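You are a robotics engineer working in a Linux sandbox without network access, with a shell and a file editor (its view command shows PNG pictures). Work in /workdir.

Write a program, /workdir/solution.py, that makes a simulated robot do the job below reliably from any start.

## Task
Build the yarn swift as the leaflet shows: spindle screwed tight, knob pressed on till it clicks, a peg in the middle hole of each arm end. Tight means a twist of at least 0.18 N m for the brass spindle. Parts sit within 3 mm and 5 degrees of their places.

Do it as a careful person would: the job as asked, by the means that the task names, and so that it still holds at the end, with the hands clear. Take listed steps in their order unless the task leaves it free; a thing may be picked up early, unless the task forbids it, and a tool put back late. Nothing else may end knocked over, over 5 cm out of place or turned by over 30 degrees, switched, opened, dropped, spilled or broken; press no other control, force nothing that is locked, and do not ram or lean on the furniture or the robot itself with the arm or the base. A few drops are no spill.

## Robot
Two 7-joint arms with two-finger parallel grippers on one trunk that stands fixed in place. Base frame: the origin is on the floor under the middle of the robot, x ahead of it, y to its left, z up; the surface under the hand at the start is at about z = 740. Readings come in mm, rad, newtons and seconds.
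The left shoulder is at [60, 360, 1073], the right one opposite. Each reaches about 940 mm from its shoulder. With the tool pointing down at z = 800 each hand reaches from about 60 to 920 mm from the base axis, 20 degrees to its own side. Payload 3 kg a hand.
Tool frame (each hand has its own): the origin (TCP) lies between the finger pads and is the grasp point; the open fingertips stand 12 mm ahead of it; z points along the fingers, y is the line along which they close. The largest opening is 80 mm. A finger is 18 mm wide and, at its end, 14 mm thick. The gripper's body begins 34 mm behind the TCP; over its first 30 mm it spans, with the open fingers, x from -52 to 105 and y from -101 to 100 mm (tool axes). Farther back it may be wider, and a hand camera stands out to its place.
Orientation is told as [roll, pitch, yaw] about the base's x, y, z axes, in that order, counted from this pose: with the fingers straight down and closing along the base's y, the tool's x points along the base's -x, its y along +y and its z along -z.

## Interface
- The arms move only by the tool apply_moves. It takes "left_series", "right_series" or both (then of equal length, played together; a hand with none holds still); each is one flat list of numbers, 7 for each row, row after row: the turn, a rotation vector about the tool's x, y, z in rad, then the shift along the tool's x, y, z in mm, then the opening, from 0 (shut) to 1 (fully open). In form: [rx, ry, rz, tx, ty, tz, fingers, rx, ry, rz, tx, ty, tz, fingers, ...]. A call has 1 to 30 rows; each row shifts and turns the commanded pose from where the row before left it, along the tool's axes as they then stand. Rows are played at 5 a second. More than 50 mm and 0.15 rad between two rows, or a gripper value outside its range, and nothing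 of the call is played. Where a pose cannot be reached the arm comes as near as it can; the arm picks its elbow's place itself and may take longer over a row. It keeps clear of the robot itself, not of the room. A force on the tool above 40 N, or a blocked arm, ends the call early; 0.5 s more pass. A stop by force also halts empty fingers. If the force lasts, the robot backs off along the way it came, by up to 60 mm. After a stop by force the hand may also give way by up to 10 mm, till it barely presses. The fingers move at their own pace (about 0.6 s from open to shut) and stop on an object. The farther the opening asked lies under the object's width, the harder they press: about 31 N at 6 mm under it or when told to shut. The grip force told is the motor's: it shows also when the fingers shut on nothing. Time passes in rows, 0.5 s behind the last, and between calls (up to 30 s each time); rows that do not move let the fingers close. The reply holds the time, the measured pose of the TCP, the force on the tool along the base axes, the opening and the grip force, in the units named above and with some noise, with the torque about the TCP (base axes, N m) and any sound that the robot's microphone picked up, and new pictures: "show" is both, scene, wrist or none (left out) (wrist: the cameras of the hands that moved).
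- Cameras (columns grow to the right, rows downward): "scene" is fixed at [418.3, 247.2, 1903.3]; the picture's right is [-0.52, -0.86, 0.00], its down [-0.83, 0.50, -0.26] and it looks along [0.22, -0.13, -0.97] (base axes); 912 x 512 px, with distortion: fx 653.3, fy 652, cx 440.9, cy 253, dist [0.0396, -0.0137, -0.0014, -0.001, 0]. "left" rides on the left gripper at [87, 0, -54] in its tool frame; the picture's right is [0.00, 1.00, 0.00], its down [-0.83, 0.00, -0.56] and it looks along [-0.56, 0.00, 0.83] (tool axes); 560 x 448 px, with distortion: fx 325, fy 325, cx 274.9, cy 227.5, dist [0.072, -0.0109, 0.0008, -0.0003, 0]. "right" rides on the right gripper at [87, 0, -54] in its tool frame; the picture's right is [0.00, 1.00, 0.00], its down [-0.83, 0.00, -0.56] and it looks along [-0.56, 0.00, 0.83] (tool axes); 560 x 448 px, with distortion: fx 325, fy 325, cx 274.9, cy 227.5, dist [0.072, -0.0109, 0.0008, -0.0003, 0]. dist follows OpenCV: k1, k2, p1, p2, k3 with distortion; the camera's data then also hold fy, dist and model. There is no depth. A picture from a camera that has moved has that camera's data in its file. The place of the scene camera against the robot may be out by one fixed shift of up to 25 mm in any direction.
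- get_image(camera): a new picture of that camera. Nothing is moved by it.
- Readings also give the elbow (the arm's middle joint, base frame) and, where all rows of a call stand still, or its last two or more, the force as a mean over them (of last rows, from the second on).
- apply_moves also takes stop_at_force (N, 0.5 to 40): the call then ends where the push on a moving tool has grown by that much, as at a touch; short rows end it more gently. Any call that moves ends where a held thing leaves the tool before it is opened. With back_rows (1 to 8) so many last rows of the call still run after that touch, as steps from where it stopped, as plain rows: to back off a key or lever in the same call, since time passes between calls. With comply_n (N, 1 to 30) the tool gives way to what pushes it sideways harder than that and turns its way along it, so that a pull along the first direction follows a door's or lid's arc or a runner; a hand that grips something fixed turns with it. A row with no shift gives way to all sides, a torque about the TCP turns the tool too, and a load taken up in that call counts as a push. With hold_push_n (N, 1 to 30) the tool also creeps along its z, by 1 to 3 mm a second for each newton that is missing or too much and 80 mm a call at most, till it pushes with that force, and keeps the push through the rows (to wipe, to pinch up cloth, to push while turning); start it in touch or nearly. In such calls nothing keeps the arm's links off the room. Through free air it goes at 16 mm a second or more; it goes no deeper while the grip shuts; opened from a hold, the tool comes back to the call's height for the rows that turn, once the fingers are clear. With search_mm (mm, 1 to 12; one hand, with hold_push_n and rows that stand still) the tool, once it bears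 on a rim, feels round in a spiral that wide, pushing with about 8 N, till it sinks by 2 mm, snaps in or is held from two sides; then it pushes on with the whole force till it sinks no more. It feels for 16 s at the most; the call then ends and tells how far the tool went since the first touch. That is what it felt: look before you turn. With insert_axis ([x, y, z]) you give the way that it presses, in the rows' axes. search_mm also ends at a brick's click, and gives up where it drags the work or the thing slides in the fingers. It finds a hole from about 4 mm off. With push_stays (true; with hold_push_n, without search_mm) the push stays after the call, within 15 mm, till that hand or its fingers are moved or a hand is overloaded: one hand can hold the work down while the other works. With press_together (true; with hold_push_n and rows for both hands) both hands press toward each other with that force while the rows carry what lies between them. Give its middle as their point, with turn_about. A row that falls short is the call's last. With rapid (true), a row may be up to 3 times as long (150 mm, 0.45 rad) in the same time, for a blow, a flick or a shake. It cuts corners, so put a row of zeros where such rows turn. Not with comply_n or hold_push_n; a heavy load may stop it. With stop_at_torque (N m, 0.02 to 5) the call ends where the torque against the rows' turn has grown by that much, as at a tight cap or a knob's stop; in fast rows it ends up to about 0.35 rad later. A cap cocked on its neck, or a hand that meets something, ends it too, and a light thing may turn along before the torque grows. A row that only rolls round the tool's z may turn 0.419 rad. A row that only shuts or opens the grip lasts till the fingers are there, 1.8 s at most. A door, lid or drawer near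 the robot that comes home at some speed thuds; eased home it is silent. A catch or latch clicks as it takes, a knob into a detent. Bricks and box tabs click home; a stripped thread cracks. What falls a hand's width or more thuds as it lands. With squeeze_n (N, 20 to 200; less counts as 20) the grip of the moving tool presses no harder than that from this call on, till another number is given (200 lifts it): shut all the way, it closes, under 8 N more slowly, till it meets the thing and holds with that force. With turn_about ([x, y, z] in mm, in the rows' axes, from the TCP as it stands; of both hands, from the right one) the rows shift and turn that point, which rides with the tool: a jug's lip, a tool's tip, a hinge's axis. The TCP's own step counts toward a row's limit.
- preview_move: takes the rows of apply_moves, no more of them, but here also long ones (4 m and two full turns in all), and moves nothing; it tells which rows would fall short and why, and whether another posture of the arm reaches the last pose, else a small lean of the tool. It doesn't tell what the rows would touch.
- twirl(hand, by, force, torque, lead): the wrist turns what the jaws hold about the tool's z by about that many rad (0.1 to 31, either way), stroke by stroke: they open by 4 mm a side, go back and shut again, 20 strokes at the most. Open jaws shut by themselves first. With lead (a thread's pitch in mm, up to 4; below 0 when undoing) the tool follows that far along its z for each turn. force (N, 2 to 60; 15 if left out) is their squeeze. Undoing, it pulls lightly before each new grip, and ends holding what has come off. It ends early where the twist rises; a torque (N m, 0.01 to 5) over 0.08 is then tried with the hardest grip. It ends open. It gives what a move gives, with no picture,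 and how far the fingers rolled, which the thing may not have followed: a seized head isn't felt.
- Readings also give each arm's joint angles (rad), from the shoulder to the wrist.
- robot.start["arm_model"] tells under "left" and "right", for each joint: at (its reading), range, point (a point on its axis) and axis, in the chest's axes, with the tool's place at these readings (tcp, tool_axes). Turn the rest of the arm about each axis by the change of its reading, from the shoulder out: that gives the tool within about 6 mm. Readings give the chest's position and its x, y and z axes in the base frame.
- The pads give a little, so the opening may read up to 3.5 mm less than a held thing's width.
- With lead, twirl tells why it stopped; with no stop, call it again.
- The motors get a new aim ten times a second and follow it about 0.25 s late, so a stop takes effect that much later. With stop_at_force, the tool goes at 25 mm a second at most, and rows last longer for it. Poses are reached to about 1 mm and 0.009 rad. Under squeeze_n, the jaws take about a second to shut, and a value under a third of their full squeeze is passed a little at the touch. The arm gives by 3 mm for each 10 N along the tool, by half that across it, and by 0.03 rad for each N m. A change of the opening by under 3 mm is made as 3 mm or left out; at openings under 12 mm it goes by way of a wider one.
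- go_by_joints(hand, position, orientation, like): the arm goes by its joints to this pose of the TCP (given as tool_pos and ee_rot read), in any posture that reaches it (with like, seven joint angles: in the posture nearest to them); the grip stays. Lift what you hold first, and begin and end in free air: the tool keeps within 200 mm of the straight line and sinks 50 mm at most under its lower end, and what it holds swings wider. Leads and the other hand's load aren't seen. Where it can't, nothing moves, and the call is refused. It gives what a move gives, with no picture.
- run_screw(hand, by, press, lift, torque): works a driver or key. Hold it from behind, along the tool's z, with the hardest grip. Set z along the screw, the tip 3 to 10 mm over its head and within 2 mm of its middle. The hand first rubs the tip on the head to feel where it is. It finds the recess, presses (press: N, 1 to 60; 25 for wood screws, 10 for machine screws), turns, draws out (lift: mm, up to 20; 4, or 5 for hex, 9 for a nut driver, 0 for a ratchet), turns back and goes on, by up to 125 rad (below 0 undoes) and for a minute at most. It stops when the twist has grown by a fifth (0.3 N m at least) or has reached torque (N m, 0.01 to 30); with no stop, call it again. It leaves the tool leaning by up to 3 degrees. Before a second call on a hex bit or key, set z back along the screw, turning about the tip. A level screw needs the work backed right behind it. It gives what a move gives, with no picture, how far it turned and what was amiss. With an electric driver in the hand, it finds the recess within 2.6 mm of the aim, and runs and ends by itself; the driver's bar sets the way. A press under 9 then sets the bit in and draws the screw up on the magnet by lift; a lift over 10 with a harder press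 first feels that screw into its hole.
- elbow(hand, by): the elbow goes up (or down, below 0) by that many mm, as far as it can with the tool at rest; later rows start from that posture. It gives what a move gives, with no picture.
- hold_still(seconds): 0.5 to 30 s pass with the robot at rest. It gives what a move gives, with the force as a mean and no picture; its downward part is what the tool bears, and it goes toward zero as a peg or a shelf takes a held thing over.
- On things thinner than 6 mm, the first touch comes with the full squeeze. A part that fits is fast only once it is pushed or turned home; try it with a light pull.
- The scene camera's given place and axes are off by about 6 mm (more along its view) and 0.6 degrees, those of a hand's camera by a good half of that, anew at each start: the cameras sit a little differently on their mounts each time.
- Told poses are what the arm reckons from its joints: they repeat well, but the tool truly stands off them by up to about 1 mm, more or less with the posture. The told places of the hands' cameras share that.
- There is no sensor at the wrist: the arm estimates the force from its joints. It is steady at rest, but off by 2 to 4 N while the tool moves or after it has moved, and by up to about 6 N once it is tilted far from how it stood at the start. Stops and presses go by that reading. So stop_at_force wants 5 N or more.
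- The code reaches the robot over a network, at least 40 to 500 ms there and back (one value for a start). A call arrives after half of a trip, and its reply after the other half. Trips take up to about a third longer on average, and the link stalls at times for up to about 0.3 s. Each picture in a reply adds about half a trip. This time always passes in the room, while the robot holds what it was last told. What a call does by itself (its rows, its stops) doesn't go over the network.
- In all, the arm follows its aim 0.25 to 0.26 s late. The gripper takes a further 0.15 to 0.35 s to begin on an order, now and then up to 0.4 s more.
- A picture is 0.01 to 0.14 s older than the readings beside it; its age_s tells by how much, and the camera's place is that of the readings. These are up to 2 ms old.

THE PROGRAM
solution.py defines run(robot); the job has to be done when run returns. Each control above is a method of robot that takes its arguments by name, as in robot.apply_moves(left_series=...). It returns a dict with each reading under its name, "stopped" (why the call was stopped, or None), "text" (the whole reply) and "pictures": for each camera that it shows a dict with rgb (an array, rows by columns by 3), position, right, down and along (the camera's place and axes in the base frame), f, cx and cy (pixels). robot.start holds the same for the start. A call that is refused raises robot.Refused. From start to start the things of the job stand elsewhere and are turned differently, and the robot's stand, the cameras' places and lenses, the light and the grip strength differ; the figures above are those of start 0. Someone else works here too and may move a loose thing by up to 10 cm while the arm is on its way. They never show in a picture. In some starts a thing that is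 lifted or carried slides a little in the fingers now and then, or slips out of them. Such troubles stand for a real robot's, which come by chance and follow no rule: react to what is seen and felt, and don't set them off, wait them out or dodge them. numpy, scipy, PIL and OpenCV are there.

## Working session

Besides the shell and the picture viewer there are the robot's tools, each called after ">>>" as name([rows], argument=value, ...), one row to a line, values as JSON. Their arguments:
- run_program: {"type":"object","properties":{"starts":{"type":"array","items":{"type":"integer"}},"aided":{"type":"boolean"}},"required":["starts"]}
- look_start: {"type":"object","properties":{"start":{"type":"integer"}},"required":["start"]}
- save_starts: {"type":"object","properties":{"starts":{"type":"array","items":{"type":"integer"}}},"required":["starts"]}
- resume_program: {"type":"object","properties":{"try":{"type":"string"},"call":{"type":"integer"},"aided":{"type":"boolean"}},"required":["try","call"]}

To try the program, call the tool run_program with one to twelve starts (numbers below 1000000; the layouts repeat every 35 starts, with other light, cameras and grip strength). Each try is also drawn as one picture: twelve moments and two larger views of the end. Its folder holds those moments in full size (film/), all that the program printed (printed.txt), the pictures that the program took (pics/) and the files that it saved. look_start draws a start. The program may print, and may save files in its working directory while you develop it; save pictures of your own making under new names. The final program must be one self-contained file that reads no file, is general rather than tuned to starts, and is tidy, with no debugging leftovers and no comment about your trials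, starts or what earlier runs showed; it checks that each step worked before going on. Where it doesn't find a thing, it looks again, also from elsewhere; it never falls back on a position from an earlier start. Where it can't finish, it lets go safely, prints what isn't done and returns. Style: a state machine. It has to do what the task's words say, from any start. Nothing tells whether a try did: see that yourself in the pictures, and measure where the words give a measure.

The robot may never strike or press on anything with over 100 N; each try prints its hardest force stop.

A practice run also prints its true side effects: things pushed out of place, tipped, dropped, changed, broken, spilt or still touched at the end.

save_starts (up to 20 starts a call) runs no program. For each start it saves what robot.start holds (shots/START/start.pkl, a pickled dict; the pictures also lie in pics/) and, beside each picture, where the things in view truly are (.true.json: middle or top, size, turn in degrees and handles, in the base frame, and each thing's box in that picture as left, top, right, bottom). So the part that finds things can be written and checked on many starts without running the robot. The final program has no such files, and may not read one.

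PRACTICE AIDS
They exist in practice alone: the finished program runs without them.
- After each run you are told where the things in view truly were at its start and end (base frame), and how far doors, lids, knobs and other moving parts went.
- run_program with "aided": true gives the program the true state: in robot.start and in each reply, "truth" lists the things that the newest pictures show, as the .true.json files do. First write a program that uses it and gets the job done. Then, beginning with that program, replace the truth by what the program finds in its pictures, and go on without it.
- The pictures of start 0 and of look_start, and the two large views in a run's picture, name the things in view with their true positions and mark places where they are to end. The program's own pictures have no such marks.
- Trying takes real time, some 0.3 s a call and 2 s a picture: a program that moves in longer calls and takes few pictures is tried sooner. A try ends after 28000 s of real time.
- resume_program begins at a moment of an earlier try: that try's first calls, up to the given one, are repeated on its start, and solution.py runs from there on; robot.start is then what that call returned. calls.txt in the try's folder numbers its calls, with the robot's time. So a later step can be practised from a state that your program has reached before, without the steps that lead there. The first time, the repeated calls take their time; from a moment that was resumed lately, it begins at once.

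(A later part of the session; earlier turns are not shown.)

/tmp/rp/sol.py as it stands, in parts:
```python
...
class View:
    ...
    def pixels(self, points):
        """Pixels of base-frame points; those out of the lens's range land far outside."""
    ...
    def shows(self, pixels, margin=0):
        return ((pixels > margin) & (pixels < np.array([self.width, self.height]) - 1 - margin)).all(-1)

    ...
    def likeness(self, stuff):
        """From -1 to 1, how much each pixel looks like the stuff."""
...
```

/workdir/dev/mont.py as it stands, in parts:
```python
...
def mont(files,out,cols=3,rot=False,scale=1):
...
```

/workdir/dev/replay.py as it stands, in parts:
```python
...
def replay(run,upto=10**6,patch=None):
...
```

```bash
cd /workdir && cat src/50_scene.py src/60_work.py
```

```text
# ---------------------------------------------------------------- what stands where

GOOD_MATCH = {BRASS: 0.3, WALNUT: 0.45, BEECH: 0.45, RED: 0.45}
PITCH = 1.25
LEAD = PITCH / (2 * PI)


class Scene:
    """The things on the table, as far as the pictures have shown them."""

    def __init__(self):
        self.table = Table(740.0)
        self.leaflet, self.yarn = Thing("leaflet", LEAFLET), Thing("yarn", YARN_BALL)
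        self.block = Thing("block", BLOCK)
        self.lower_foot, self.upper_foot = Thing("lower foot", LOWER_FOOT), Thing("upper foot", UPPER_FOOT)
        self.lower_arm, self.upper_arm = Thing("lower arm", LOWER_ARM), Thing("upper arm", UPPER_ARM)
        self.spindle, self.knob = Thing("spindle", SPINDLE), Thing("knob", KNOB)
        self.pegs = [Thing("peg", PEG) for _ in PEG_SLOTS]
        self.bars = [self.lower_foot, self.upper_foot, self.lower_arm, self.upper_arm]
        self.parts = [self.lower_foot, self.upper_foot, self.spindle, self.lower_arm, self.upper_arm, self.knob, *self.pegs]
        self.turned = 0.0

    def known(self, *without):
        things = (self.leaflet, self.yarn, self.block, *self.parts)
        return [thing for thing in things if thing.at is not None and not thing.held and thing not in without]

    def group(self, thing):
        """A thing and all that rides on it."""
        return [thing] + [rider for part in self.parts if part.on is thing for rider in self.group(part)]

    def put(self, thing, at):
        motion = at @ inverse(thing.at)
        for member in self.group(thing):
            member.at = motion @ member.at

    def calibrate(self, views, reaches):
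        """Fits the cameras' mounts, the table's height and all the parts to the views at once."""
        things = self.known(self.leaflet, self.yarn)
        height = Freedom(things, (0, 0, 20, 0, 0, 0), np.eye(4))
        freedoms = [sliding(*self.group(thing)) for thing in things if thing.on is None]
        freedoms += [MountFreedom(camera) for camera in {view.camera: None for view in views}]
        fit(views, things, [height, *freedoms, *map(JitterFreedom, views)], self.known(), reaches)
        self.table.z += height.moved[2]

    def find_block(self, views):
        """The pegs tell which way round the block stands."""
        for thing in (self.block, *self.pegs):
            thing.at = None
        scene, best = self.known(), 0.0
        for score, at in search(views, BLOCK, scene, self.table, BLOCK.rests)[:2]:
            block = Thing("trial", BLOCK, at)
            chosen = best_views(views, block, scene, 4)
            score += np.mean([try_pose(chosen, PEG, at @ slot, [*scene, block], (6, 2))[0] for slot in PEG_SLOTS])
            if score > best:
                best, self.block.at = score, at
        if self.block.at is not None:
            for peg, slot in zip(self.pegs, PEG_SLOTS):
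                peg.at, peg.on = self.block.at @ slot, self.block

    def find_bystanders(self, views):
        """The leaflet, which faces the robot, and the ball of yarn."""
        self.leaflet.at = self.yarn.at = None
        for thing, level, size in ((self.leaflet, 0, (420, 30)), (self.yarn, 45, (100, 100))):
            evidence = plan_view(views, [view.cover(self.known()) for view in views], thing.shape.stuff, self.table.z + level)
            for x, y, yaw in peaks(np.where(self.table.inset > 0, evidence, -0.5), *size, 1):
                thing.at = flat(x, y, self.table.z, wrap(yaw - PI / 2, PI))
                if thing is self.leaflet:
                    thing.at = thing.at @ shift(-15)
                    fit(views, [thing], [sliding(thing)], self.known(), (8, 4, 2))

    def find(self, part, views, strictness=1.0):
        """Searches for a part on the whole table, and where it may sit in something."""
        part.at = part.on = None
        scene, needed = self.known(), strictness * GOOD_MATCH[part.shape.stuff]
        matches = [(score, at, None) for score, at in search(views, part.shape, scene, self.table, part.shape.rests)]
        for seat, taker in self.seats(part) + self.slots(part):
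            score, at = try_pose(best_views(views, Thing("trial", part.shape, seat), scene, 4), part.shape, seat, scene, (4, 2))
            if apart(seat, at)[0] < 2.5 and score > needed:
                matches.append((score + 0.15, at, taker))
        score, at, on = max(matches, key=lambda match: match[0], default=(0, None, None))
        if score > needed:
            part.at, part.on = at, on

    def top_board(self, root):
        """What best shows where a stack stands."""
        return [root, *(thing for thing in self.group(root) if thing in self.bars)][-1]

    def find_group(self, root, views):
        """Searches for the block or the swift by its topmost board; it is taken to have turned little."""
        top, before = self.top_board(root), root.at
        was, rest = top.at, top.shape.rests[0]
        level = was[2, 3] - self.table.z
        rest = rest._replace(at=shift(z=level), height=rest.height + 2 * level, yaws=1)
        turns = (0, PI / 2) if top in (self.upper_foot, self.upper_arm) else (0,)
        for (_, at), turn in itertools.product(search(views, top.shape, self.known(*self.group(root)), self.table, [rest]), turns):
            yaw = yaw_of(was) + wrap(yaw_of(at) + turn - yaw_of(was), PI)
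            self.put(root, flat(*at[:3, 3], yaw) @ inverse(was) @ before)
            if abs(yaw - yaw_of(was)) < PI / (2 * len(turns)) and self.track(top, views):
                return True
        self.put(root, before)
        return False

    def check(self, thing, views):
        """Whether a thing is where it should be; None where the views cannot tell."""
        chosen = best_views(views, thing, self.known(thing), 3)
        if chosen and vagueness([Edges(view, thing, self.known()) for view in chosen], thing.at[:3, 3]) < 0.6:
            return self.track(thing, chosen)
        return None

    def refresh(self, views):
        """Checks all that the views should show and searches for the rest; returns what is missing."""
        missing = []
        for root in [thing for thing in self.known(self.leaflet, self.yarn) if not thing.on]:
            top = self.top_board(root)
            if self.check(top, views) is False:
                if root in self.parts and len(self.group(root)) == 1:
                    root.lose()
                elif not self.find_group(root, views):
                    missing.append(root)
                    continue
            for rider in self.group(top)[1:]:
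                if self.check(rider, views) is False:
                    rider.lose()
        for part in self.parts:
            if part.at is None:
                self.find(part, views)
        return missing + [part for part in self.parts if part.at is None]

    def orient_spindle(self, views):
        """Turns the lying spindle's long pin to the end that shows one; returns how sure that is."""
        scene, merits = self.known(self.spindle), []
        ways = self.spindle.at, self.spindle.at @ END_FOR_END
        for at in ways:
            contrast = pin_contrast(views, at, scene)
            tip = carry(at, [(0, 0, 58)])
            buried = any(thing.shape.gap_to(carry(inverse(thing.at), tip), 5)[0] < -1 for thing in scene)
            merits.append(-1 if buried else 0.15 if contrast is None else contrast)
        self.spindle.at = ways[np.argmax(merits)]
        return np.ptp(merits)

    def survey(self, views):
        """Finds everything roughly, calibrates the cameras on it, and finds it again."""
        self.table.trace(views)
        for parts, strictness, reaches in ((self.bars, 0.1, (8, 5, 3, 2)), ([*self.bars, self.knob, self.spindle], 1, (3, 2))):
            for part in parts:
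                part.at = None
            self.find_block(views)
            for part in parts:
                self.find(part, views, strictness)
            self.calibrate(views, reaches)
            self.find_bystanders(views)

    def track(self, thing, views):
        """Corrects the pose of a thing and of all that it is joined to; returns whether it was there."""
        root = thing
        while root.on:
            root = root.on
        group = self.group(root)
        before = [member.at for member in group]
        best = GOOD_MATCH[thing.shape.stuff], before
        tries = [(0, ()), (0, (12, 6, 3))]
        if isinstance(root.shape, Turned) and tilt_of(root.at) > 1:
            tries += [(turn, (12, 6, 3)) for turn in (0.2, -0.2)]
        for turn, reaches in tries:
            if best[0] < 0.7:
                middle = carry(root.at, root.shape.core.mean(0))
                self.put(root, flat(*middle, turn) @ shift(*-middle) @ root.at)
                if reaches:
                    fit(views, group, [sliding(*group)], self.known(), reaches)
                freedoms = [Freedom(group, (1.5, 1.5, 0, 0, 0, 0.02), shift(*root.at[:3, 3]))]
                freedoms += [Freedom(self.group(member), member.shape.play, member.at) for member in group[1:]]
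                all_edges = fit(views, group, freedoms, self.known(), (4, 2.5, 2))
                score = support(edges for edges in all_edges if edges.thing is thing) - 0.03 * bool(reaches)
                if score > best[0]:
                    best = score, [member.at for member in group]
                for member, at in zip(group, before):
                    member.at = at
        for member, at in zip(group, best[1]):
            member.at = at
        return best[1] is not before

    def swift(self):
        return self.group(self.lower_foot)

    def seats(self, part):
        """Where a part can go on the swift as that stands now, each with the part that takes it."""
        swift = self.swift()
        below = self.knob if part in self.pegs else self.parts[self.parts.index(part) - 1]
        if part is self.lower_foot or below not in swift or below.at is None or below.held:
            return []
        if part is self.upper_foot:
            return [(below.at @ about("z", PI / 2), below)]
        if part is self.spindle:
            return [(below.at @ shift(z=max(25.5 - LEAD * self.turned, 20)), below)]
        if part in self.pegs:
            holes = [(arm.at @ shift(side * 110, 0, 18), arm) for arm in (self.lower_arm, self.upper_arm) for side in (1, -1)]
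            return sorted(self.vacant(holes), key=lambda hole: -hole[0][0, 3])
        x, y = carry(self.spindle.at, (0, 0, 50))[:2]
        yaw = yaw_of(self.lower_arm.at) + PI / 2 if part is self.upper_arm else yaw_of(self.lower_foot.at)
        return [(flat(x, y, self.table.z + (74 if part is self.knob else 52), yaw), below)]

    def slots(self, part):
        """Where a part may stand in the block."""
        slots = PEG_SLOTS if part in self.pegs else [SPINDLE_SLOT] if part is self.spindle else []
        return [] if self.block.at is None else self.vacant([(self.block.at @ slot, self.block) for slot in slots])

    def vacant(self, holes):
        return [hole for hole in holes if all(apart(hole[0], peg.at)[0] > 10 for peg in self.pegs if peg.on)]

    def track_load(self, arm, view):
        """Corrects how a part sits in the fingers; it may have slid down and swung in them."""
        part, before, matches = arm.load, arm.load.at, []
        closing = unit(arm.tool[:3, 1] * (1, 1, 0))
        frame = flat(*arm.tool[:3, 3], math.atan2(-closing[0], closing[1]))
        slack = 1.0 if isinstance(part.shape, Bar) else 0.2
        tries = [(0, (0.5 * slack, 0.7, 0.3, 0.003, 0.004, 0.003), (5, 3, 2), 0)]
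        tries += [(drop, (2 * slack, 0.7, 3, 0.01, 0.1, 0.01), (16, 8, 4, 2.5), 0.15) for drop in (0, 5, 10)]
        for drop, spread, reaches, doubt in tries:
            if not matches or max(match[0] for match in matches) < 0.75:
                part.at = shift(z=-drop) @ before
                all_edges = fit([view], [part], [Freedom([part], spread, frame)], [*self.known(), part], reaches)
                matches.append((support(all_edges, view.at) - doubt, part.at))
        score, at = max(matches, key=lambda match: match[0])
        part.at = at if score > 0.25 else before
        arm.take(part, arm.hold)
        return score


# ---------------------------------------------------------------- looking, picking and placing

HOVER = shift(z=70)


class Worker:
    """Looks, picks and places with one hand at a time; the other waits out of the way."""

    def __init__(self, robot):
        self.arms = [Arm(robot, name) for name in HANDS]
        self.scene = Scene()

    def obstacles(self, *without):
        return Obstacles(self.scene.known(*without), self.scene.table)

    def parking(self, arm):
        """Beside the work, with the upper arm upright."""
        table = self.scene.table
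        return tool_at((450, np.clip(1.2 * arm.shoulder[1], table.right + 115, table.left - 115), table.z + 215))

    def park(self, arm):
        """Takes an arm out of the way, and there undoes any twist of its upper arm."""
        if apart(arm.tool, self.parking(arm))[0] > 30:
            arm.follow(self.route(arm, self.parking(arm)))
        if abs(arm.joints[2]) > 0.6:
            arm.untwist()

    def route(self, arm, goal):
        """The lowest clear way up, across and down; an empty hand stays above all loose things."""
        obstacles = self.obstacles()
        floor = self.scene.table.z + (45 if arm.load else 125)
        heights = np.arange(min(arm.tool[2, 3], goal[2, 3]), floor + 300, 20)
        for margin, height in itertools.product((18, 8, 3), heights):
            start, end = (shift(z=max(height - tool[2, 3], 0)) @ tool for tool in (arm.tool, goal))
            across = [start, *arm.sweep(start, end, 25)]
            hands = [arm.hand_at(tool) for tool in across]
            if (min(map(lowest, hands)) > floor
                    and Posture(arm, across).passable().all()
                    and all(obstacles.clearance(hand, margin + 1) > margin and obstacles.clear_of_arm(arm, tool)
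                            for hand, tool in zip(hands, across))):
                corners = [arm.tool, start, end, goal]
                return [tool for a, b in zip(corners, corners[1:]) if sum(apart(a, b)) > 0.01 for tool in arm.sweep(a, b)]
        raise Trouble(f"the {arm.name} hand has no clear way")

    def travel(self, arm, goal):
        for other in self.arms:
            if other is not arm or abs(arm.joints[2]) > 1.5:
                self.park(other)
        distance, angle = apart(arm.tool, goal)
        arm.follow(arm.sweep(arm.tool, goal) if distance < 10 and angle < 0.15 else self.route(arm, goal))

    def aimed(self, arm, point, yaw, pitch, distance):
        """The tool pose from which the hand's camera has a point in the middle of its picture."""
        tool = tool_at((0, 0, 0), yaw, pitch)
        return shift(*point - carry(tool @ arm.eye, (0, 0, distance))) @ tool

    def look(self, arm):
        view = arm.picture()
        if arm.load:
            self.scene.track_load(arm, view)
            view.hand = arm.hand_at(arm.tool)[1:]
        return view

    def scan(self):
        """Pictures of the whole table from high up, with each camera from several sides."""
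        views, z = [], self.scene.table.z
        for arm in self.arms:
            arm.opening = FULL_OPENING
            arm.move(shift(z=max(z + 260 - arm.tool[2, 3], 0)) @ arm.tool)
            arm.move(tool_at((400, 1.1 * arm.shoulder[1], z + 320)))
        for arm in self.arms:
            side, rest = np.sign(arm.shoulder[1]), arm.tool
            middle = np.array([700, 50 + 250 * side, z])
            tools = [tool_at((610, y * side, z + 340), 0, 0.35) for y in (370, 50)]
            tools += [self.aimed(arm, middle, yaw * side, pitch, 320) for yaw, pitch in ((-1.3, 0.25), (0, -0.1), (1.2, 0.25))]
            for tool in tools:
                arm.move(tool)
                views.append(self.look(arm))
            arm.move(rest)
        return views

    def study(self, point, radius, count, earlier=()):
        """Pictures from the free viewpoints that add the most to what is seen around a point."""
        arms = [arm for arm in self.arms if arm.load] or self.arms
        obstacles, floor = self.obstacles(), self.scene.table.z + 128
        targets = point + radius * np.r_[circle(12), 0.6 * circle(8), 0.2 * circle(3)]
        screens = [thing for thing in self.scene.known() if np.linalg.norm(thing.at[:3, 3] - point) > 35]
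        choices = []
        for arm, yaw, pitch, far in itertools.product(arms, np.arange(12) * PI / 6, (0, 0.25, 0.5), (0, 60, 130)):
            for aside in (-100, 100) if arm.load else (0,):
                tool = self.aimed(arm, point, yaw, pitch, 210 + 0.6 * radius + far) @ shift(y=aside)
                posture, hand = Posture(arm, tool), arm.hand_at(tool)
                if (posture.possible()[0] and lowest(hand) > floor and obstacles.clearance(hand, 26) > 25
                        and obstacles.clear_of_arm(arm, tool)):
                    view = arm.view_from(tool)
                    cost = posture.strain()[0] + far / 80 - 2 * pitch + (apart(arm.tool, self.parking(arm))[0] < 30)
                    choices.append((cost, arm, tool, view.at[:3, 3], view.sees(targets, screens)))
        views = list(earlier)
        while choices and len(views) < len(earlier) + count:
            worth = 6 / len(targets) / (1 + sum(view.sees(targets, screens) for view in views))
            eyes = np.array([point] + [view.at[:3, 3] for view in views])
            choices.sort(key=lambda choice: choice[0] - np.sum(worth * choice[4])
                         + np.clip(150 - np.linalg.norm(eyes - choice[3], axis=1), 0, None).sum() / 30)
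            _, arm, tool, _, _ = choices.pop(0)
            self.travel(arm, tool)
            views.append(self.look(arm))
        return views[len(earlier):]

    def pick(self, part, hold):
        """Takes a part up; returns False, untouched, where it no longer lies as planned."""
        arm, scene = hold.arm, self.scene
        part.at = planned = hold.tool @ inverse(hold.grasp.tool)
        self.travel(arm, HOVER @ hold.tool)
        if not scene.track(part, [self.look(arm)]):
            raise Trouble(f"the {part.name} is not where it was")
        distance, angle = apart(planned, part.at)
        if distance > 4 or angle > 0.1:
            return False
        tool = part.at @ hold.grasp.tool
        arm.opening = min(hold.grasp.width + 2 * hold.gap, FULL_OPENING)
        arm.follow([HOVER @ tool] * 3)
        if arm.feel(tool, 10):
            raise Trouble(f"the fingers met something on their way to the {part.name}")
        arm.grip(part, hold.grasp.width)
        arm.take(part, hold)
        arm.feel(shift(z=25) @ arm.tool, 25)
        arm.move(HOVER @ tool)
        self.look(arm)
        return True

    def withdraw(self, arm, gap):
        """Lets go and takes the hand straight up."""
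        start = arm.tool
        arm.release(gap)
        arm.feel(shift(z=30) @ start, 15)
        arm.opening = FULL_OPENING
        arm.move(HOVER @ start)

    def sight(self, arm, tool, target, point):
        """The shift of a tool pose that best shows a point of a target past the held part."""
        obstacles, others = self.obstacles(), self.scene.known()
        ahead = unit((tool @ arm.eye)[:3, 2] * (1, 1, 0))
        choices = []
        for back, aside, up in itertools.product((-30, 0, 30, 60, 90), (-40, 0, 40), (10, 40, 70)):
            there = shift(*aside * np.cross(UP, ahead) - back * ahead + up * UP) @ tool
            hand = arm.hand_at(there)
            if Posture(arm, there).possible()[0] and obstacles.clearance(hand, 11) > 10 and obstacles.clear_of_arm(arm, there):
                edges = Edges(arm.view_from(there), target, others)
                choices.append((vagueness([edges], point) + math.hypot(back, aside, up) / 1500, there))
        return min(choices, key=lambda choice: choice[0], default=(0, HOVER @ tool))[1]

    def line_up(self, arm, spin, height):
        """Brings the held part to a height above its seat; returns the tool's pose at the seat."""
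        scene, part = self.scene, arm.load

        def seated():
            return scene.seats(part)[0][0] @ spin @ inverse(arm.in_hand)

        seat, taker = scene.seats(part)[0]
        self.travel(arm, self.sight(arm, shift(z=height) @ seated(), taker, seat[:3, 3]))
        if not scene.track(taker, [self.look(arm)]):
            raise Trouble(f"the {taker.name} is not where it was")
        arm.move(shift(z=arm.tool[2, 3] - seated()[2, 3]) @ seated())
        arm.move(shift(z=height) @ seated())
        self.look(arm)
        tip = carry(shift(z=height) @ scene.seats(part)[0][0], (0, 0, part.shape.corners[:, 2].min()))
        arm.settle(shift(z=height) @ seated(), tip)
        return seated()

    def lower(self, arm, tool, play, beyond=4.0):
        """Lowers the held part till it bears, feeling for the way in if that is more than play too high."""
        arm.feel(shift(z=-beyond) @ tool, 8, 2.0)
        if arm.tool[2, 3] > tool[2, 3] + play:
            arm.press(10, 3, search_mm=3)
            arm.feel(shift(z=tool[2, 3] - beyond - arm.tool[2, 3]) @ arm.tool, 8, 2.0)
        return arm.tool[2, 3] - tool[2, 3]

    def widest_swing(self, point, width, obstacles):
        """The arm that can roll the farthest with its fingers down around a point: arm, first pose, angle."""
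        swings = []
        for arm in self.arms:
            middle = tool_at(point) @ about("z", -Posture(arm, tool_at(point)).roll[0])
            tools = [middle @ about("z", roll) for roll in np.arange(arm.roll_range[0] + 0.3, arm.roll_range[1] - 0.3, 0.2)]
            posture = Posture(arm, [*tools, *(HOVER @ tool for tool in tools)])
            clear = posture.possible().reshape(2, -1).all(0) & [obstacles.room(arm, tool, width)[0] >= 6 for tool in tools]
            for usable, run in itertools.groupby(zip(clear, tools), key=lambda pair: pair[0]):
                run = [tool for _, tool in run]
                if usable and len(run) > 3:
                    swings.append((len(run) - posture.stretch[0] / 50, arm, run[0], 0.2 * (len(run) - 1)))
        if not swings:
            raise Trouble("no hand has room to turn the spindle")
        return max(swings, key=lambda swing: swing[0])[1:]
```

```bash
cd /workdir && cat src/70_job.py dev/harness.py dev/replay.py dev/ctx dev/r2.py
```

```text
# ---------------------------------------------------------------- the job

class State(Enum):
    SURVEY = auto()
    CHOOSE = auto()
    PICK = auto()
    PLACE = auto()
    SCREW = auto()
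    PRESS = auto()
    INSPECT = auto()
    RECOVER = auto()
    SEARCH = auto()
    FINISH = auto()
    DONE = auto()


# How far above its seat a part is still clear of what takes it.
ENTRY = {UPPER_FOOT: 20, SPINDLE: 10, LOWER_ARM: 31, UPPER_ARM: 31, KNOB: 10, PEG: 16}
FREE_TURN, MOST_TURN = 22.0, 45.0  # the spindle surely runs free up to the first, and is home before the second
FLANGE = (0, 0, 33)
HOLD_DOWN = 16.0  # keeps the feet from turning along with the spindle
TIGHT_TWIST = 0.24
PATIENCE = 10  # troubles that one step may have


class Job(Worker):
    """The leaflet's steps as a state machine; each state's method returns the next state."""

    def __init__(self, robot):
        super().__init__(robot)
        self.robot = robot
        self.site = self.part = self.plan = None
        self.tight = self.clicked = self.inspected = False
        self.troubles = Counter()

    def run(self):
        state = State.SURVEY
        while state is not State.DONE:
            try:
                state = getattr(self, "on_" + state.name.lower())()
            except (Trouble, self.robot.Refused) as trouble:
                print(f"{state.name.lower()}: {trouble}")
                step = len(self.scene.swift())
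                self.troubles[step] += 1
                state = State.RECOVER if self.troubles[step] < PATIENCE else State.FINISH

    def holder(self):
        return next((arm for arm in self.arms if arm.load), None)

    def on_survey(self):
        scene = self.scene
        views = [arm.first_view for arm in self.arms] + self.scan()
        for arm in self.arms:
            arm.camera.learn_tint(views)
        scene.survey(views)
        spindle = scene.spindle
        point = carry(scene.block.at, (130, 0, 15)) if spindle.at is None else carry(spindle.at, (0, 0, 16))
        close = self.study(point, 45, 2)
        scene.find(spindle, views + close)
        if spindle.at is not None and not spindle.on:
            scene.orient_spindle(close)
        return State.CHOOSE

    def on_choose(self):
        scene, swift = self.scene, self.scene.swift()
        self.part = scene.lower_foot
        if self.part.at is None:
            return State.SEARCH
        if len(swift) == 1:
            self.site = choose_site(self.arms, self.part, scene.known(self.part), scene.table, self.site)
            if apart(self.site, self.part.at)[0] > 1:
                return State.PICK
        if scene.spindle in swift and not self.tight:
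            return State.SCREW
        if scene.knob in swift and not self.clicked:
            return State.PRESS
        self.part = next((part for part in scene.parts if part not in swift), None)
        return State.INSPECT if not self.part else State.SEARCH if self.part.at is None else State.PICK

    def plan_carry(self, held=None):
        scene, part = self.scene, self.part
        goal = self.site if part is scene.lower_foot else scene.seats(part)[0][0]
        site = scene.lower_foot.at if scene.upper_foot.on else self.site
        reserved = [Thing("site", LOWER_ARM, site @ about("z", angle)) for angle in (0, PI / 2)]
        plan = plan_carry(self.arms, part, goal, self.obstacles(part), Obstacles(scene.known(part) + reserved, scene.table), held)
        if not plan:
            raise Trouble(f"no hand can bring the {part.name} to its place")
        self.plan = (*plan, plan[2] is goal and part is not scene.lower_foot)

    def on_pick(self):
        self.plan_carry()
        if not self.pick(self.part, self.plan[0]):
            return State.CHOOSE
        if self.part is self.scene.spindle:
            self.scene.turned, self.tight = 0.0, False
        return State.PLACE

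    def on_place(self):
        scene, part = self.scene, self.part
        _, hold, end, seated = self.plan
        arm, spun = hold.arm, hold.tool @ inverse(hold.grasp.tool)
        taker = None
        if seated:
            spin = inverse(end) @ spun
            self.insert(arm, spin)
            seat, taker = scene.seats(part)[0]
            spun = seat @ spin
        else:
            self.travel(arm, shift(z=30) @ spun @ inverse(arm.in_hand))
            self.look(arm)
            if self.lower(arm, spun @ inverse(arm.in_hand), np.inf) > 4:
                raise Trouble(f"the {part.name} met something on the table")
        self.withdraw(arm, hold.gap)
        part.at, part.on = spun, taker
        view = self.look(arm)
        if not scene.track(part, [view]) or (taker in scene.bars and scene.check(taker, [view]) is False):
            part.lose()
            raise Trouble(f"the {part.name} is not seen where it was put")
        return State.CHOOSE

    def insert(self, arm, spin):
        """Lowers the held part into its seat; the knob is pressed on as well."""
        part = arm.load
        tool = self.line_up(arm, spin, ENTRY[part.shape] + 4)
        play = 6 if part.shape is KNOB else 4
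        clicks = arm.clicks
        if self.lower(arm, tool, play, 1.5 if part.shape is PEG else 4) > play:
            arm.feel(shift(z=ENTRY[part.shape]) @ arm.tool, 15)
            raise Trouble(f"the {part.name} did not go in")
        if part.shape is KNOB:
            arm.press(26, 10)
            arm.ease_off()
            self.clicked = arm.clicks > clicks

    def on_screw(self):
        scene, spindle = self.scene, self.scene.spindle
        self.part, point = spindle, carry(spindle.at, FLANGE)
        arm, start, swing = self.widest_swing(point, 32, self.obstacles(spindle))

        def first_pose():
            return shift(*carry(spindle.at, FLANGE) - point) @ start

        self.travel(arm, HOVER @ start)
        if not scene.track(spindle, [self.look(arm)]):
            raise Trouble("the spindle is not where it was")
        arm.opening = 44
        arm.follow([HOVER @ first_pose()] * 3)
        if arm.feel(first_pose(), 10):
            raise Trouble("the fingers met something on their way to the spindle")
        twists = []
        while True:
            arm.grip(spindle, 31.4)
            angle = min(swing, FREE_TURN - scene.turned)
            if angle > 0.4:
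                arm.roll(angle, 0.4, LEAD)
            else:
                angle = self.tighten(arm, min(swing, 2.4), twists)
            scene.turned += angle
            spindle.at[2, 3] = scene.seats(spindle)[0][0][2, 3]
            if self.tight or scene.turned > MOST_TURN:
                break
            arm.set_opening(44)
            arm.roll(-angle, 0.4)
            arm.move(first_pose())
        self.withdraw(arm, 6)
        if not self.tight:
            raise Trouble("the spindle does not draw tight")
        spindle.at[2, 3] = scene.table.z + 20
        views = [self.look(arm)]
        if not (scene.track(scene.upper_foot, views) or scene.find_group(scene.lower_foot, views)):
            raise Trouble("the feet have moved")
        return State.CHOOSE

    def tighten(self, arm, swing, twists):
        """Turns in small steps, holding the work down, until the twist stays high; returns the angle."""
        angle = 0.0
        while angle < swing - 0.29 and not self.tight and arm.width > 29:
            idle = np.clip(np.median([0, *twists[:-4]]), -0.05, 0.1)
            step = 0.1 if twists and max(twists[-2:]) > idle + 0.16 else 0.3
            arm.roll(step, 0.1, hold_push_n=HOLD_DOWN)
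            angle += step
            twists.append(arm.moment[2])
            self.tight = sum(twists[-4:]) / 4 > idle + TIGHT_TWIST
        arm.ease_off()
        return angle

    def on_press(self):
        """Presses the knob home with the shut fingertips."""
        scene, knob = self.scene, self.scene.knob
        self.part, obstacles = knob, self.obstacles(knob)
        tips = [tool_at(carry(knob.at, (0, 0, 28.5 + 12)), yaw) for yaw in np.arange(12) * PI / 6]
        ways = [(Posture(arm, tool).strain()[0], arm, tool) for arm in self.arms for tool in tips
                if Posture(arm, [tool, HOVER @ tool]).possible().all() and obstacles.room(arm, tool, 0)[0]]
        if not ways:
            raise Trouble("no hand can press the knob")
        _, arm, tool = min(ways, key=lambda way: way[0])
        tool = inverse(knob.at) @ tool
        self.travel(arm, HOVER @ knob.at @ tool)
        if not scene.track(scene.upper_arm, [self.look(arm)]):
            raise Trouble("the swift is not where it was")
        tool, clicks = knob.at @ tool, arm.clicks
        arm.set_opening(0)
        arm.feel(shift(z=-3) @ tool, 8)
        arm.press(30, 10)
        self.clicked = arm.clicks > clicks or arm.tool[2, 3] < tool[2, 3] + 1
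        arm.ease_off()
        self.withdraw(arm, 0)
        if not self.clicked:
            raise Trouble("the knob does not click")
        return State.CHOOSE

    def on_inspect(self):
        """Looks at the finished swift from several sides."""
        scene = self.scene
        self.part = scene.lower_foot
        missing = scene.refresh(self.study(carry(scene.lower_foot.at, (0, 0, 70)), 150, 3))
        if missing:
            raise Trouble(f"the {missing[0].name} is not in its place")
        self.inspected = len(scene.swift()) == len(scene.parts)
        return State.FINISH if self.inspected else State.CHOOSE

    def on_recover(self):
        """Frees the hands from what they were at."""
        for arm in self.arms:
            arm.ease_off()
            if arm.load:
                arm.feel(shift(z=30) @ arm.tool, 20)
            elif arm.opening < FULL_OPENING:
                self.withdraw(arm, 5)
        return State.SEARCH

    def on_search(self):
        """Looks again around the thing last worked on, then farther and farther from it."""
        scene, holder = self.scene, self.holder()
        wanted = scene.lower_foot if holder else self.part
        views, rounds = [], Counter()
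        while wanted:
            start = wanted.last_seen if wanted.at is None else wanted.at[:3, 3]
            spots = [start, start, *sorted(scene.table.spots(), key=lambda spot: np.linalg.norm(spot - start))]
            if rounds[wanted] == len(spots):
                raise Trouble(f"the {wanted.name} is not to be seen")
            views += self.study(np.r_[spots[rounds[wanted]][:2], scene.table.z + 20], 130, 2, views)
            rounds[wanted] += 1
            wanted = next((thing for thing in scene.refresh(views) if rounds[thing] < 2 or thing in (scene.lower_foot, self.part)), None)
        if holder:
            self.plan_carry(holder.hold)
            return State.PLACE
        return State.CHOOSE

    def on_finish(self):
        """Lets go safely, clears the hands and tells what is not done."""
        scene = self.scene
        for arm in self.arms:
            with contextlib.suppress(Trouble, self.robot.Refused):
                if arm.load:
                    self.put_aside(arm)
            with contextlib.suppress(Trouble, self.robot.Refused):
                if arm.opening < FULL_OPENING:
                    self.withdraw(arm, 5)
                self.park(arm)
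        undone = [f"a {part.name} is not fitted" for part in scene.parts if part not in scene.swift()]
        undone += ["the spindle is not tight"] * (not self.tight) + ["the knob has not clicked"] * (not self.clicked)
        undone += ["the last check was not passed"] * (not self.inspected)
        print("Not done: " + "; ".join(undone) if undone else "The yarn swift is built.")
        return State.DONE

    def put_aside(self, arm):
        """Lowers the held part onto a bare spot of the table, or failing that where it is."""
        with contextlib.suppress(Trouble):
            for spot in open_spots([arm], self.obstacles(), 160, 1):
                self.travel(arm, shift(*(spot - arm.load.at[:3, 3]) * (1, 1, 0)) @ arm.tool)
        arm.feel(shift(z=self.scene.table.z - lowest(arm.hand_at(arm.tool))) @ arm.tool, 8)


def run(robot):
    Job(robot).run()


# ======== dev harness
import os, pickle, time
_LOG=open('log.txt','w')
def L(*a):
    s=' '.join(str(np.round(x,2)) if isinstance(x,(float,np.ndarray,np.floating)) else str(x) for x in a)
    _LOG.write(s+'\n'); _LOG.flush()
def P(*a):
    L(*a); print(*[np.round(x,2) if isinstance(x,(float,np.ndarray,np.floating)) else x for x in a])
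np.set_printoptions(suppress=True,linewidth=200)
class Spy:
    def __init__(s,r): s.r=r; s.start=r.start; s.Refused=r.Refused; s.n=0; s.pics=0; s.f=open('replies.pkl','wb'); s.save(r.start)
    def save(s,rep):
        d=dict(rep); d['pictures']={k:{a:b for a,b in p.items() if a!='rgb'} for k,p in (rep.get('pictures') or {}).items()}; pickle.dump(d,s.f); s.f.flush()
    def __getattr__(s,k):
        f=getattr(s.r,k)
        def g(**kw):
            s.n+=1
            try: rep=f(**kw)
            except s.Refused as e: s.save({'refused':str(e)}); L('#%d'%s.n,k,'REFUSED',str(e)[:200]); raise
            s.save(rep)
            h='left' if ('left_series' in kw or kw.get('hand')=='left' or kw.get('camera')=='left') else 'right'
            o={a:b for a,b in kw.items() if not a.endswith('series') and a not in('hand','camera')}
            if k=='get_image': s.pics+=1; L('#%d'%s.n,'pic',s.pics,h)
            else:
                ser=kw.get(h+'_series',[])
                L('#%d'%s.n,k if k!='apply_moves' else 'mv%d'%(len(ser)//7),h[0],o or '','t%.0f'%rep['clock'],np.array(rep[h+'_tool_pos']),'F',np.array(rep[h+'_contact_force']),'M',np.array(rep[h+'_moment']),'w',rep[h+'_gripper_width'],'q',np.array(rep[h+'_joint angles'])[:3],(rep['stopped'] or '').replace('the force on the tool changed by as much as was asked','FORCE')[:260],
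                  ' | '.join(l for l in rep['text'].split('\n') if l and not l.startswith(('stops so far','left_','right_','chest','clock','left joints','right joints','stopped'))))
            return rep
        return g
def six(T): return np.r_[T[:3,3],np.degrees(turn_of(T))]
def overlay(view,things,scene,name):
    im=cv2.resize(view.rgb.astype(np.uint8)[:,:,::-1],None,fx=2,fy=2,interpolation=cv2.INTER_CUBIC)
    for t in things:
        if t.at is None: continue
        e=Edges(view,t,scene,2)
        for p,ok,f in zip(view.pixels(carry(t.at,e.local)),e.agreeing(),e.found):
            cv2.circle(im,tuple(int(round(x)) for x in ((p+.5)*2-.5)*16),20,(0,255,0) if ok else (0,0,255) if f else (255,0,255),-1,cv2.LINE_AA,4)
    cv2.imwrite(name+'.jpg',im[::-1,::-1])
SPY=None
_track=Scene.track
def track(s,thing,views,*a,**k):
    b=thing.at.copy(); r=_track(s,thing,views,*a,**k)
    E=[Edges(v,thing,s.known(),2) for v in views]
    L('   track',thing.name,r,'%.2f/%d'%agreement(E,thing),'sup',support(E),'vague',vagueness(E,thing.at[:3,3]),'d',(thing.at[:3,3]-b[:3,3]),np.degrees(turn_of(inverse(b)@thing.at)))
    overlay(views[-1],s.known(),s.known(),'o%03d'%SPY.n); return r
Scene.track=track
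_tl=Scene.track_load
def tl(s,arm,view,*a,**k):
    b=arm.tool@arm.in_hand; r=_tl(s,arm,view,*a,**k); d=arm.load.at
    L('   load',arm.load.name,r,'d(tool)',arm.tool[:3,:3].T@(d[:3,3]-b[:3,3]),np.degrees(arm.tool[:3,:3].T@turn_of(d@inverse(b))))
    overlay(view,s.known()+[arm.load],s.known()+[arm.load],'l%03d'%SPY.n); return r
Scene.track_load=tl
_fo=Arm.follow
def fo(s,tools):
    _fo(s,tools); L('   err',s.tool[:3,3]-tools[-1][:3,3],np.degrees(turn_of(s.tool@inverse(tools[-1]))))
Arm.follow=fo
def desc(h):
    g=h.grasp.tool; return '%s(%.0f,%.0f|w%.0f l%.0f g%.0f c%.0f)'%(h.arm.name[0],g[0,3],g[2,3],h.grasp.width,np.degrees(math.acos(-h.tool[2,2]-1e-9)),h.gap,h.cost)
def dump(scene,name='scene'):
    pickle.dump(dict(things=[(t.name,t.at) for t in scene.known()],table=(scene.table.z,scene.table.inset,scene.table.left,scene.table.right)),open(name+'.pkl','wb'))

_run=run
def run(robot):
    global SPY
    SPY=Spy(robot); _run(SPY)
def _hook(name):
    f=getattr(Job,name)
    def g(s):
        global JOB; JOB=s
        L('==',name,s.part.name if s.part else '')
        try: r=f(s)
        except Trouble as e: L('!!',e); raise
        if name=='on_survey': dump(s.scene); L('table',s.scene.table.z)
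        return r
    setattr(Job,name,g)
_pc=Job.plan_carry
def pc(s,held=None):
    _pc(s,held); L('   plan',s.part.name,desc(s.plan[0]),'>' if s.plan[3] else '~',desc(s.plan[1]))
Job.plan_carry=pc
_lo=Worker.lower
def lo(s,arm,tool,*a):
    n=SPY.n; r=_lo(s,arm,tool,*a); L('   LOWER',arm.load.name,'in',SPY.n-n,six(inverse(tool@arm.in_hand)@arm.load.at)[:3].round(1)); return r
Worker.lower=lo
def hooks():
    for n in dir(Job):
        if n.startswith('on_'): _hook(n)

_ti=Job.tighten
def ti(s,arm,swing,twists):
    n=len(twists); r=_ti(s,arm,swing,twists); L('   TWIST',s.scene.turned+r,np.array(twists[n:]),s.tight); return r
Job.tighten=ti
hooks()
"""replay(run, upto) -> namespace of the current build, after replaying a recorded try"""
import pickle,os,sys,glob,cv2,numpy as np,traceback
class End(BaseException): pass
class Replay:
    class Refused(Exception): pass
    def __init__(s,d,upto):
        s.d=d; s.R=[]; s.n=0; s.upto=upto
        with open(d+'/replies.pkl','rb') as f:
            try:
                while True: s.R.append(pickle.load(f))
            except EOFError: pass
        s.files={k:sorted(glob.glob(f'{d}/pics/*_{k}.png'),key=lambda f:int(os.path.basename(f).split('_')[0])) for k in ('left','right','scene')}
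        s.start=s.get(0)
    def get(s,n):
        r=s.R[n]
        if 'refused' in r: raise s.Refused(r['refused'])
        for k,p in r['pictures'].items(): p['rgb']=cv2.imread(s.files[k].pop(0))[:,:,::-1]
        return r
    def __getattr__(s,k):
        def g(**kw):
            s.n+=1
            if s.n>=len(s.R) or s.n>s.upto: raise End()
            r=s.get(s.n)
            if (k=='get_image')!=('left_tool_pos' not in r): print('diverged at',s.n); raise End()
            return r
        return g
def replay(run,upto=10**6,patch=None):
    d=os.path.abspath('/workdir/runs/'+run); os.makedirs('/tmp/rp',exist_ok=True); os.chdir('/tmp/rp')
    src=''.join(open(f).read() for f in sorted(glob.glob('/workdir/src/[0-9]*.py')))+open('/workdir/dev/harness.py').read()
    open('/tmp/rp/sol.py','w').write(src); ns={'__name__':'sol'}; exec(compile(src,'/tmp/rp/sol.py','exec'),ns)
    if patch: patch(ns)
    try: ns['run'](Replay(d,upto))
    except End: pass
    return ns
#!/bin/bash
# ctx run pattern nth before after width
python3 - "$@" <<'PY'
import sys,re
r,pat=sys.argv[1:3]; a=[int(x) for x in sys.argv[3:]]+[None]*4
nth,b,af,w=a[0] or 1,a[1] if a[1] is not None else 10,a[2] or 0,a[3] or 200
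L=[l.rstrip() for l in open(f'/workdir/runs/{r}/log.txt') if not l.startswith('   err') and ' pic ' not in l]
i=[k for k,l in enumerate(L) if pat in l][nth-1]
for l in L[max(i-b,0):i+af+1]:
    l=re.sub(r' M \[[^\]]*\]','',l); l=re.sub(r'; the commanded pose.*|\(the readings are from after the stop\)|hand out of reach, approached as far as the arm can| \((left|right) hand\)|, .insert_axis.: \[[^\]]*\]','',l)
    l=l.replace("'stop_at_force': ",'sf').replace("'hold_push_n': ",'hp'); print(re.sub(' +',' ',l)[:w])
PY
from replay import *
def patch(ns):
    f=ns['try_pose']
    def g(views,shape,at,scene,*a):
        r=f(views,shape,at,scene,*a)
        if shape is ns['SPINDLE']: print('%.2f'%r[0],r[1][:2,3].round(),end='; ')
        return r
    ns['try_pose']=g
    f2=ns['Scene'].find
    def g2(s,p,v,*a):
        f2(s,p,v,*a)
        if p.name=='spindle': print('\n->',len(v),None if p.at is None else p.at[:3,3].round())
    ns['Scene'].find=g2
ns=replay('026_start14',33,patch)
for t in ns['JOB'].scene.known(): print(t.name,ns['six'](t.at).round(),end='; ')
print(ns['JOB'].scene.table.left,ns['JOB'].scene.table.right)
import cv2; cv2.imwrite('/tmp/a.png',np.clip(ns['JOB'].scene.table.inset*3,0,255).astype('uint8'))
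```

```bash
cd /workdir && ls dev survey survey/14 && cat dev/lib.py dev/f4.py dev/p1.py dev/crop.py dev/mont.py; ls runs | tr '\n' ' '
```

```text
dev:
cam.py
crop.py
ctx
e1.py
e2.py
e3.py
f1.py
f10.py
f2.py
f3.py
f4.py
f5.py
f6.py
f7.py
f8.py
f9.py
geo.py
geo2.py
harness.py
lib.py
mo.py
mont.py
p1.py
p2.py
p3.py
plot.py
pv.py
r1.py
r2.py
replay.py
survey_prog.py
t1.py
t2.py
t3.py

survey:
0
1
10
11
12
13
14
15
16
17
18
19
2
20
21
22
23
24
25
26
27
28
29
3
30
31
32
33
34
4
5
6
7
8
9
lay0.pkl
lay1.pkl
lay10.pkl
lay11.pkl
lay12.pkl
lay13.pkl
lay14.pkl
lay15.pkl
lay16.pkl
lay17.pkl
lay18.pkl
lay19.pkl
lay2.pkl
lay20.pkl
lay21.pkl
lay22.pkl
lay23.pkl
lay24.pkl
lay25.pkl
lay26.pkl
lay27.pkl
lay28.pkl
lay29.pkl
lay3.pkl
lay30.pkl
lay31.pkl
lay32.pkl
lay33.pkl
lay34.pkl
lay4.pkl
lay5.pkl
lay6.pkl
lay7.pkl
lay8.pkl
lay9.pkl

survey/14:
000_left.json
000_left.png
000_right.json
000_right.png
000_scene.json
000_scene.png
002_right.json
002_right.png
003_right.json
003_right.png
005_right.json
005_right.png
006_right.json
006_right.png
008_right.json
008_right.png
011_left.json
011_left.png
012_left.json
012_left.png
013_left.json
013_left.png
015_left.json
015_left.png
016_left.json
016_left.png
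import glob,json,sys,os
_src=''.join(open(f).read() for f in sorted(glob.glob('/workdir/src/[0-9]*.py')))
open('/tmp/_all.py','w').write(_src)
exec(compile(_src,'/tmp/_all.py','exec'))
from mont import mont
CAM_NOM=np.eye(4); CAM_NOM[:3,:3]=np.array([[0,1,0],[-.8269,0,-.5624],[-.5624,0,.8269]]).T; CAM_NOM[:3,3]=(86.8,0,-53.5)
def loadview(path,cams,width=80):
    d=json.load(open(path.replace('.png','.json'))); d['rgb']=cv2.imread(path)[:,:,::-1].copy()
    h='left' if 'left' in os.path.basename(path) else 'right'
    v=View(d,cams[h],[]); v.hand=fingers_at(v.told@inverse(CAM_NOM),width); v.name=os.path.basename(path); return v
def draw(view,all_edges,s=2):
    im=cv2.resize(view.rgb.astype(np.uint8)[:,:,::-1],None,fx=s,fy=s,interpolation=cv2.INTER_CUBIC)
    for e in all_edges:
        if e.view is view:
            for p,ok,f in zip(view.pixels(carry(e.thing.at,e.local)),e.agreeing(),e.found):
                cv2.circle(im,tuple(int(round(x)) for x in ((p+.5)*s-.5)*16),16,(0,255,0) if ok else (0,0,255) if f else (255,0,255),-1,cv2.LINE_AA,4)
    return im
from lib import *
import time,pickle
def views_of(n):
    cams={h:Camera() for h in HANDS}
    fs=sorted(glob.glob(f'/workdir/survey/{n}/*t.png')); fs=fs[2:]+fs[:2]
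    return cams,[loadview(f,cams) for f in fs]
def calibrate(V,T,cams,table,reaches):
    lift=Freedom(T,(0,0,20,0,0,0),np.eye(4))
    E=fit(V,T,[sliding(t) for t in T]+[lift]+[MountFreedom(c) for c in cams.values()]+[JitterFreedom(v) for v in V],T,reaches)
    table.z+=lift.moved[2]
    return E
def do(n,verbose=True):
    t0=time.time()
    cams,V=views_of(n); table=Table(740.); table.trace(V)
    for rnd in range(2):
        T=[]; log=[]; O=[]
        if rnd:
            ev=plan_view(V,[v.cover(T0) for v in V],PAPER,table.z)
            x,y,yaw=peaks(np.where(table.inset>0,ev,-0.5),420,30,1)[0]
            lf=Thing('leaflet',LEAFLET,flat(x,y,table.z,wrap(yaw-PI/2,PI))@shift(-15)); fit(V,[lf],[sliding(lf)],T0+[lf],(8,4,2)); O=[lf]
            ev=plan_view(V,[v.cover(T0+O) for v in V],YARN,table.z+45)
            for x,y,_ in peaks(ev,100,100,1): O.append(Thing('yarn',YARN_BALL,flat(x,y,table.z)))
        for name,shape in [('block',BLOCK),('lower foot',LOWER_FOOT),('upper foot',UPPER_FOOT),('lower arm',LOWER_ARM),('upper arm',UPPER_ARM),('knob',KNOB),('spindle',SPINDLE)][:5+2*rnd]:
            m=search(V,shape,T+O,table,shape.rests)
            if name=='spindle': m=sorted(m+[try_pose(V,shape,T[0].at@SPINDLE_SLOT,T,(4,2))],key=lambda x:-x[0])
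            if name=='block':
                m=sorted([(sum(try_pose(V[:4],PEG,p@s,[Thing('b',BLOCK,p)],(6,2))[0] for s in PEG_SLOTS)/4+sc,p) for sc,p in m[:2]],key=lambda x:-x[0])
            if not m: log.append(name+' NONE'); continue
            other=[sc for sc,p in m if apart(p,m[0][1])[0]>10 or apart(p,m[0][1])[1]>0.5]
            log.append('%s %.2f/%.2f'%(name[:1]+name[6:7],m[0][0],other[0] if other else 0))
            T.append(Thing(name,shape,m[0][1]))
            if name=='block': T+=[Thing('peg',PEG,m[0][1]@s) for s in PEG_SLOTS]
        E=calibrate(V,T,cams,table,(8,5,3,2) if rnd==0 else (3,2)); T0=T
    sp=T[-1]; FL=shift(z=32)@about('x',PI)
    if tilt_of(sp.at)>1:
        c=[pin_contrast(V,a,T[:-1]+O) for a in (sp.at,sp.at@FL)]; log.append(str(np.round([x or -1 for x in c],2)))
        if (c[0] if c[0] is not None else 0.1)<(c[1] if c[1] is not None else 0.1): sp.at=sp.at@FL
    log.append(str(len(O)))
    print(n,'%.0fs z%.1f'%(time.time()-t0,table.z),*log,'|',*['%.2f'%agreement(E,t)[0] for t in T],flush=True)
    pickle.dump(dict(things=[(t.name,t.at) for t in O+T],mounts={h:c.mount for h,c in cams.items()},table=(table.z,table.inset,table.left,table.right)),open(f'/workdir/survey/lay{n}.pkl','wb'))
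    return V,T,E,cams,table
SH={'block':BLOCK,'lower foot':LOWER_FOOT,'upper foot':UPPER_FOOT,'lower arm':LOWER_ARM,'upper arm':UPPER_ARM,'knob':KNOB,'spindle':SPINDLE,'peg':PEG,'leaflet':LEAFLET,'yarn':YARN_BALL}
def layout(n,views=True):
    d=pickle.load(open(f'/workdir/survey/lay{n}.pkl','rb'))
    T=[Thing(k,SH[k],a) for k,a in d['things']]; table=Table(740.); table.z,table.inset,table.left,table.right=d['table']
    if not views: return T,table
    cams,V=views_of(n)
    for h in cams: cams[h].mount=d['mounts'][h]
    return V,T,cams,table
def crop(v,E,p,r=32,s=4):
    im=draw(v,E,s); c=(v.pixels(p)*s).astype(int); im=np.pad(im,((r*s,)*2,(r*s,)*2,(0,0)))
    return im[c[1]:c[1]+2*r*s,c[0]:c[0]+2*r*s]
if __name__=='__main__':
    for n in sys.argv[1:]: do(int(n))
from plot import *
class A:
    def __init__(s,n,y,r): s.name=n; s.shoulder=np.array([60,y,1073.]); s.roll_range=np.array(r)
arms=[A('L',360,(-2.077,3.648)),A('R',-360,(-3.648,2.077))]
def desc(h):
    g=h.grasp.tool; return '%s(%.0f,%.0f|w%.0f l%.0f g%.0f c%.0f)'%(h.arm.name,g[0,3],g[2,3],h.grasp.width,np.degrees(math.acos(-h.tool[2,2]-1e-9)),h.gap,h.cost)
def sim(n):
    t0=time.time()
    T,table=layout(n,False); d={t.name:t for t in T}; table.z=740.
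    for t in T:
        if t.name!='peg' and t.name!='spindle': t.at[2,3]=740
    if 'yarn' in d and d['yarn'].at[0,3]<900: T.remove(d['yarn'])
    sp=d['spindle']
    if tilt_of(sp.at)>1: sp.at[2,3]=755.7
    if n==0: sp.at=flat(844,-78,740,np.radians(-95))@SPINDLE.rests[0].at
    if n in(23,): sp.at=sp.at@END_FOR_END@about('z',0)
    site=choose_site(arms,d['lower foot'],[t for t in T if t is not d['lower foot']],table)
    ghosts=[Thing('g',LOWER_ARM,site),Thing('g',LOWER_ARM,site@about('z',PI/2))]
    im=plot(T,table,0.26,(380,1050,-720,680),ghosts)
    goals=[(d['lower foot'],site),(d['upper foot'],site@about('z',PI/2)),(sp,site@shift(z=25)),(d['lower arm'],site@shift(z=52)),(d['upper arm'],site@flat(0,0,52,PI/2)),(d['knob'],site@shift(z=70))]
    goals+=[(p,site@about('z',k*PI/2)@shift(110,0,70)) for k,p in enumerate([t for t in T if t.name=='peg'])]
    log=[]
    for t,g in goals:
        if apart(t.at,g)[0]<1: continue
        for leg in range(4):
            O=[o for o in T if o is not t]
            p=plan_carry(arms,t,g,Obstacles(O,table),Obstacles(O+ghosts,table))
            if p is None: log.append('**FAIL %s %d**'%(t.name,len(holds(arms,t.shape,t.at,Obstacles(O,table))))); break
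            if p[2] is not g or max(p[0].cost,p[1].cost)>5 or t is sp: log.append(t.name[0]+t.name[6:7]+':'+desc(p[0])+('>' if p[2] is g else '~')+desc(p[1])[-13:])
            t.at=p[2]
            if p[2] is g: break
        t.at=g
    print(n,'%.0fs'%(time.time()-t0),*log,flush=True)
    cv2.putText(im,str(n),(3,18),0,0.6,(255,255,255),2); cv2.imwrite(f'/tmp/site{n:02d}.png',im)
if __name__=='__main__':
    for n in sys.argv[1:]: sim(int(n))
import sys,cv2,numpy as np
# crop.py cols x0 y0 x1 y1 scale files
c,x0,y0,x1,y1=map(int,sys.argv[1:6]); s=float(sys.argv[6]); ims=[]
for f in sys.argv[7:]:
    im=cv2.imread(f if f.startswith('/') else '/workdir/runs/'+f)[y0:y1,x0:x1]; im=cv2.resize(im,None,fx=s,fy=s,interpolation=cv2.INTER_AREA)
    cv2.putText(im,f.split('/')[-1],(3,14),0,0.5,(255,255,255),1); ims.append(im)
while len(ims)%c: ims.append(ims[0]*0)
cv2.imwrite('/tmp/a.png',np.vstack([np.hstack(ims[i:i+c]) for i in range(0,len(ims),c)]))
import sys,cv2,numpy as np
def mont(files,out,cols=3,rot=False,scale=1):
    ims=[cv2.imread(f) if isinstance(f,str) else f for f in files]
    h=max(i.shape[0] for i in ims); w=max(i.shape[1] for i in ims)
    o=[]
    for f,i in zip(files,ims):
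        if rot: i=i[::-1,::-1]
        c=np.zeros((h,w,3),np.uint8); c[:i.shape[0],:i.shape[1]]=i
        if scale!=1: c=cv2.resize(c,None,fx=scale,fy=scale,interpolation=cv2.INTER_CUBIC if scale>1 else cv2.INTER_AREA)
        if isinstance(f,str): cv2.putText(c,f.split('/')[-1][:-4],(4,16),0,0.5,(255,255,255),1)
        o.append(c)
    while len(o)%cols: o.append(o[0]*0)
    cv2.imwrite(out,np.vstack([np.hstack(o[i:i+cols]) for i in range(0,len(o),cols)]))
if __name__=='__main__':
    a=sys.argv[1:]
    mont(a[4:],a[0],int(a[1]),int(a[2]),float(a[3]))
001_start0 004_start0 005_start0 006_start0 007_start0 007_start1 007_start10 007_start11 007_start2 007_start3 007_start4 007_start5 007_start6 007_start7 007_start8 007_start9 008_start12 008_start13 008_start14 008_start15 008_start16 008_start17 008_start18 008_start19 008_start20 008_start21 008_start22 008_start23 009_start24 009_start25 009_start26 009_start27 009_start28 009_start29 009_start30 009_start31 009_start32 009_start33 009_start34 010_start37 011_start4 011_start5 012_start4 012_start5 013_start4 013_start5 014_start4 014_start5 015_start4 015_start5 016_start4 016_start5 017_start4 018_start4 019_start4 020_start4 021_start4 022_start1 022_start3 022_start4 022_start5 023_start4 024_start4 025_start1 025_start5 025_start7 025_start8 026_start1 026_start10 026_start12 026_start13 026_start14 026_start15 026_start8 026_start9 
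```

```bash
cd /workdir/dev && cat > r3.py <<'EOF'
from replay import *
from mont import mont
keep={}
def patch(ns):
    f2=ns['Scene'].find
    def g2(s,p,v,*a):
        f2(s,p,v,*a)
        if p.name=='spindle': keep['v']=v
    ns['Scene'].find=g2
ns=replay('026_start14',33,patch)
V=keep['v']; ims=[]
for v in V:
    p=v.pixels(np.array([805,-198,756.]))
    if v.shows(p,20):
        im=np.pad(v.rgb.astype('uint8')[:,:,::-1],((60,60),(60,60),(0,0))); x,y=p.astype(int)+60
        lk=np.pad(((v.likeness(ns['BRASS'])+1)*127).astype('uint8'),60)
        ims.append(np.vstack([im[y-50:y+50,x-50:x+50],np.dstack([lk[y-50:y+50,x-50:x+50]]*3)]))
mont(ims,'/tmp/a.png',len(ims),False,1.5)
EOF
OMP_NUM_THREADS=1 python r3.py
```

```text
(no output)
```

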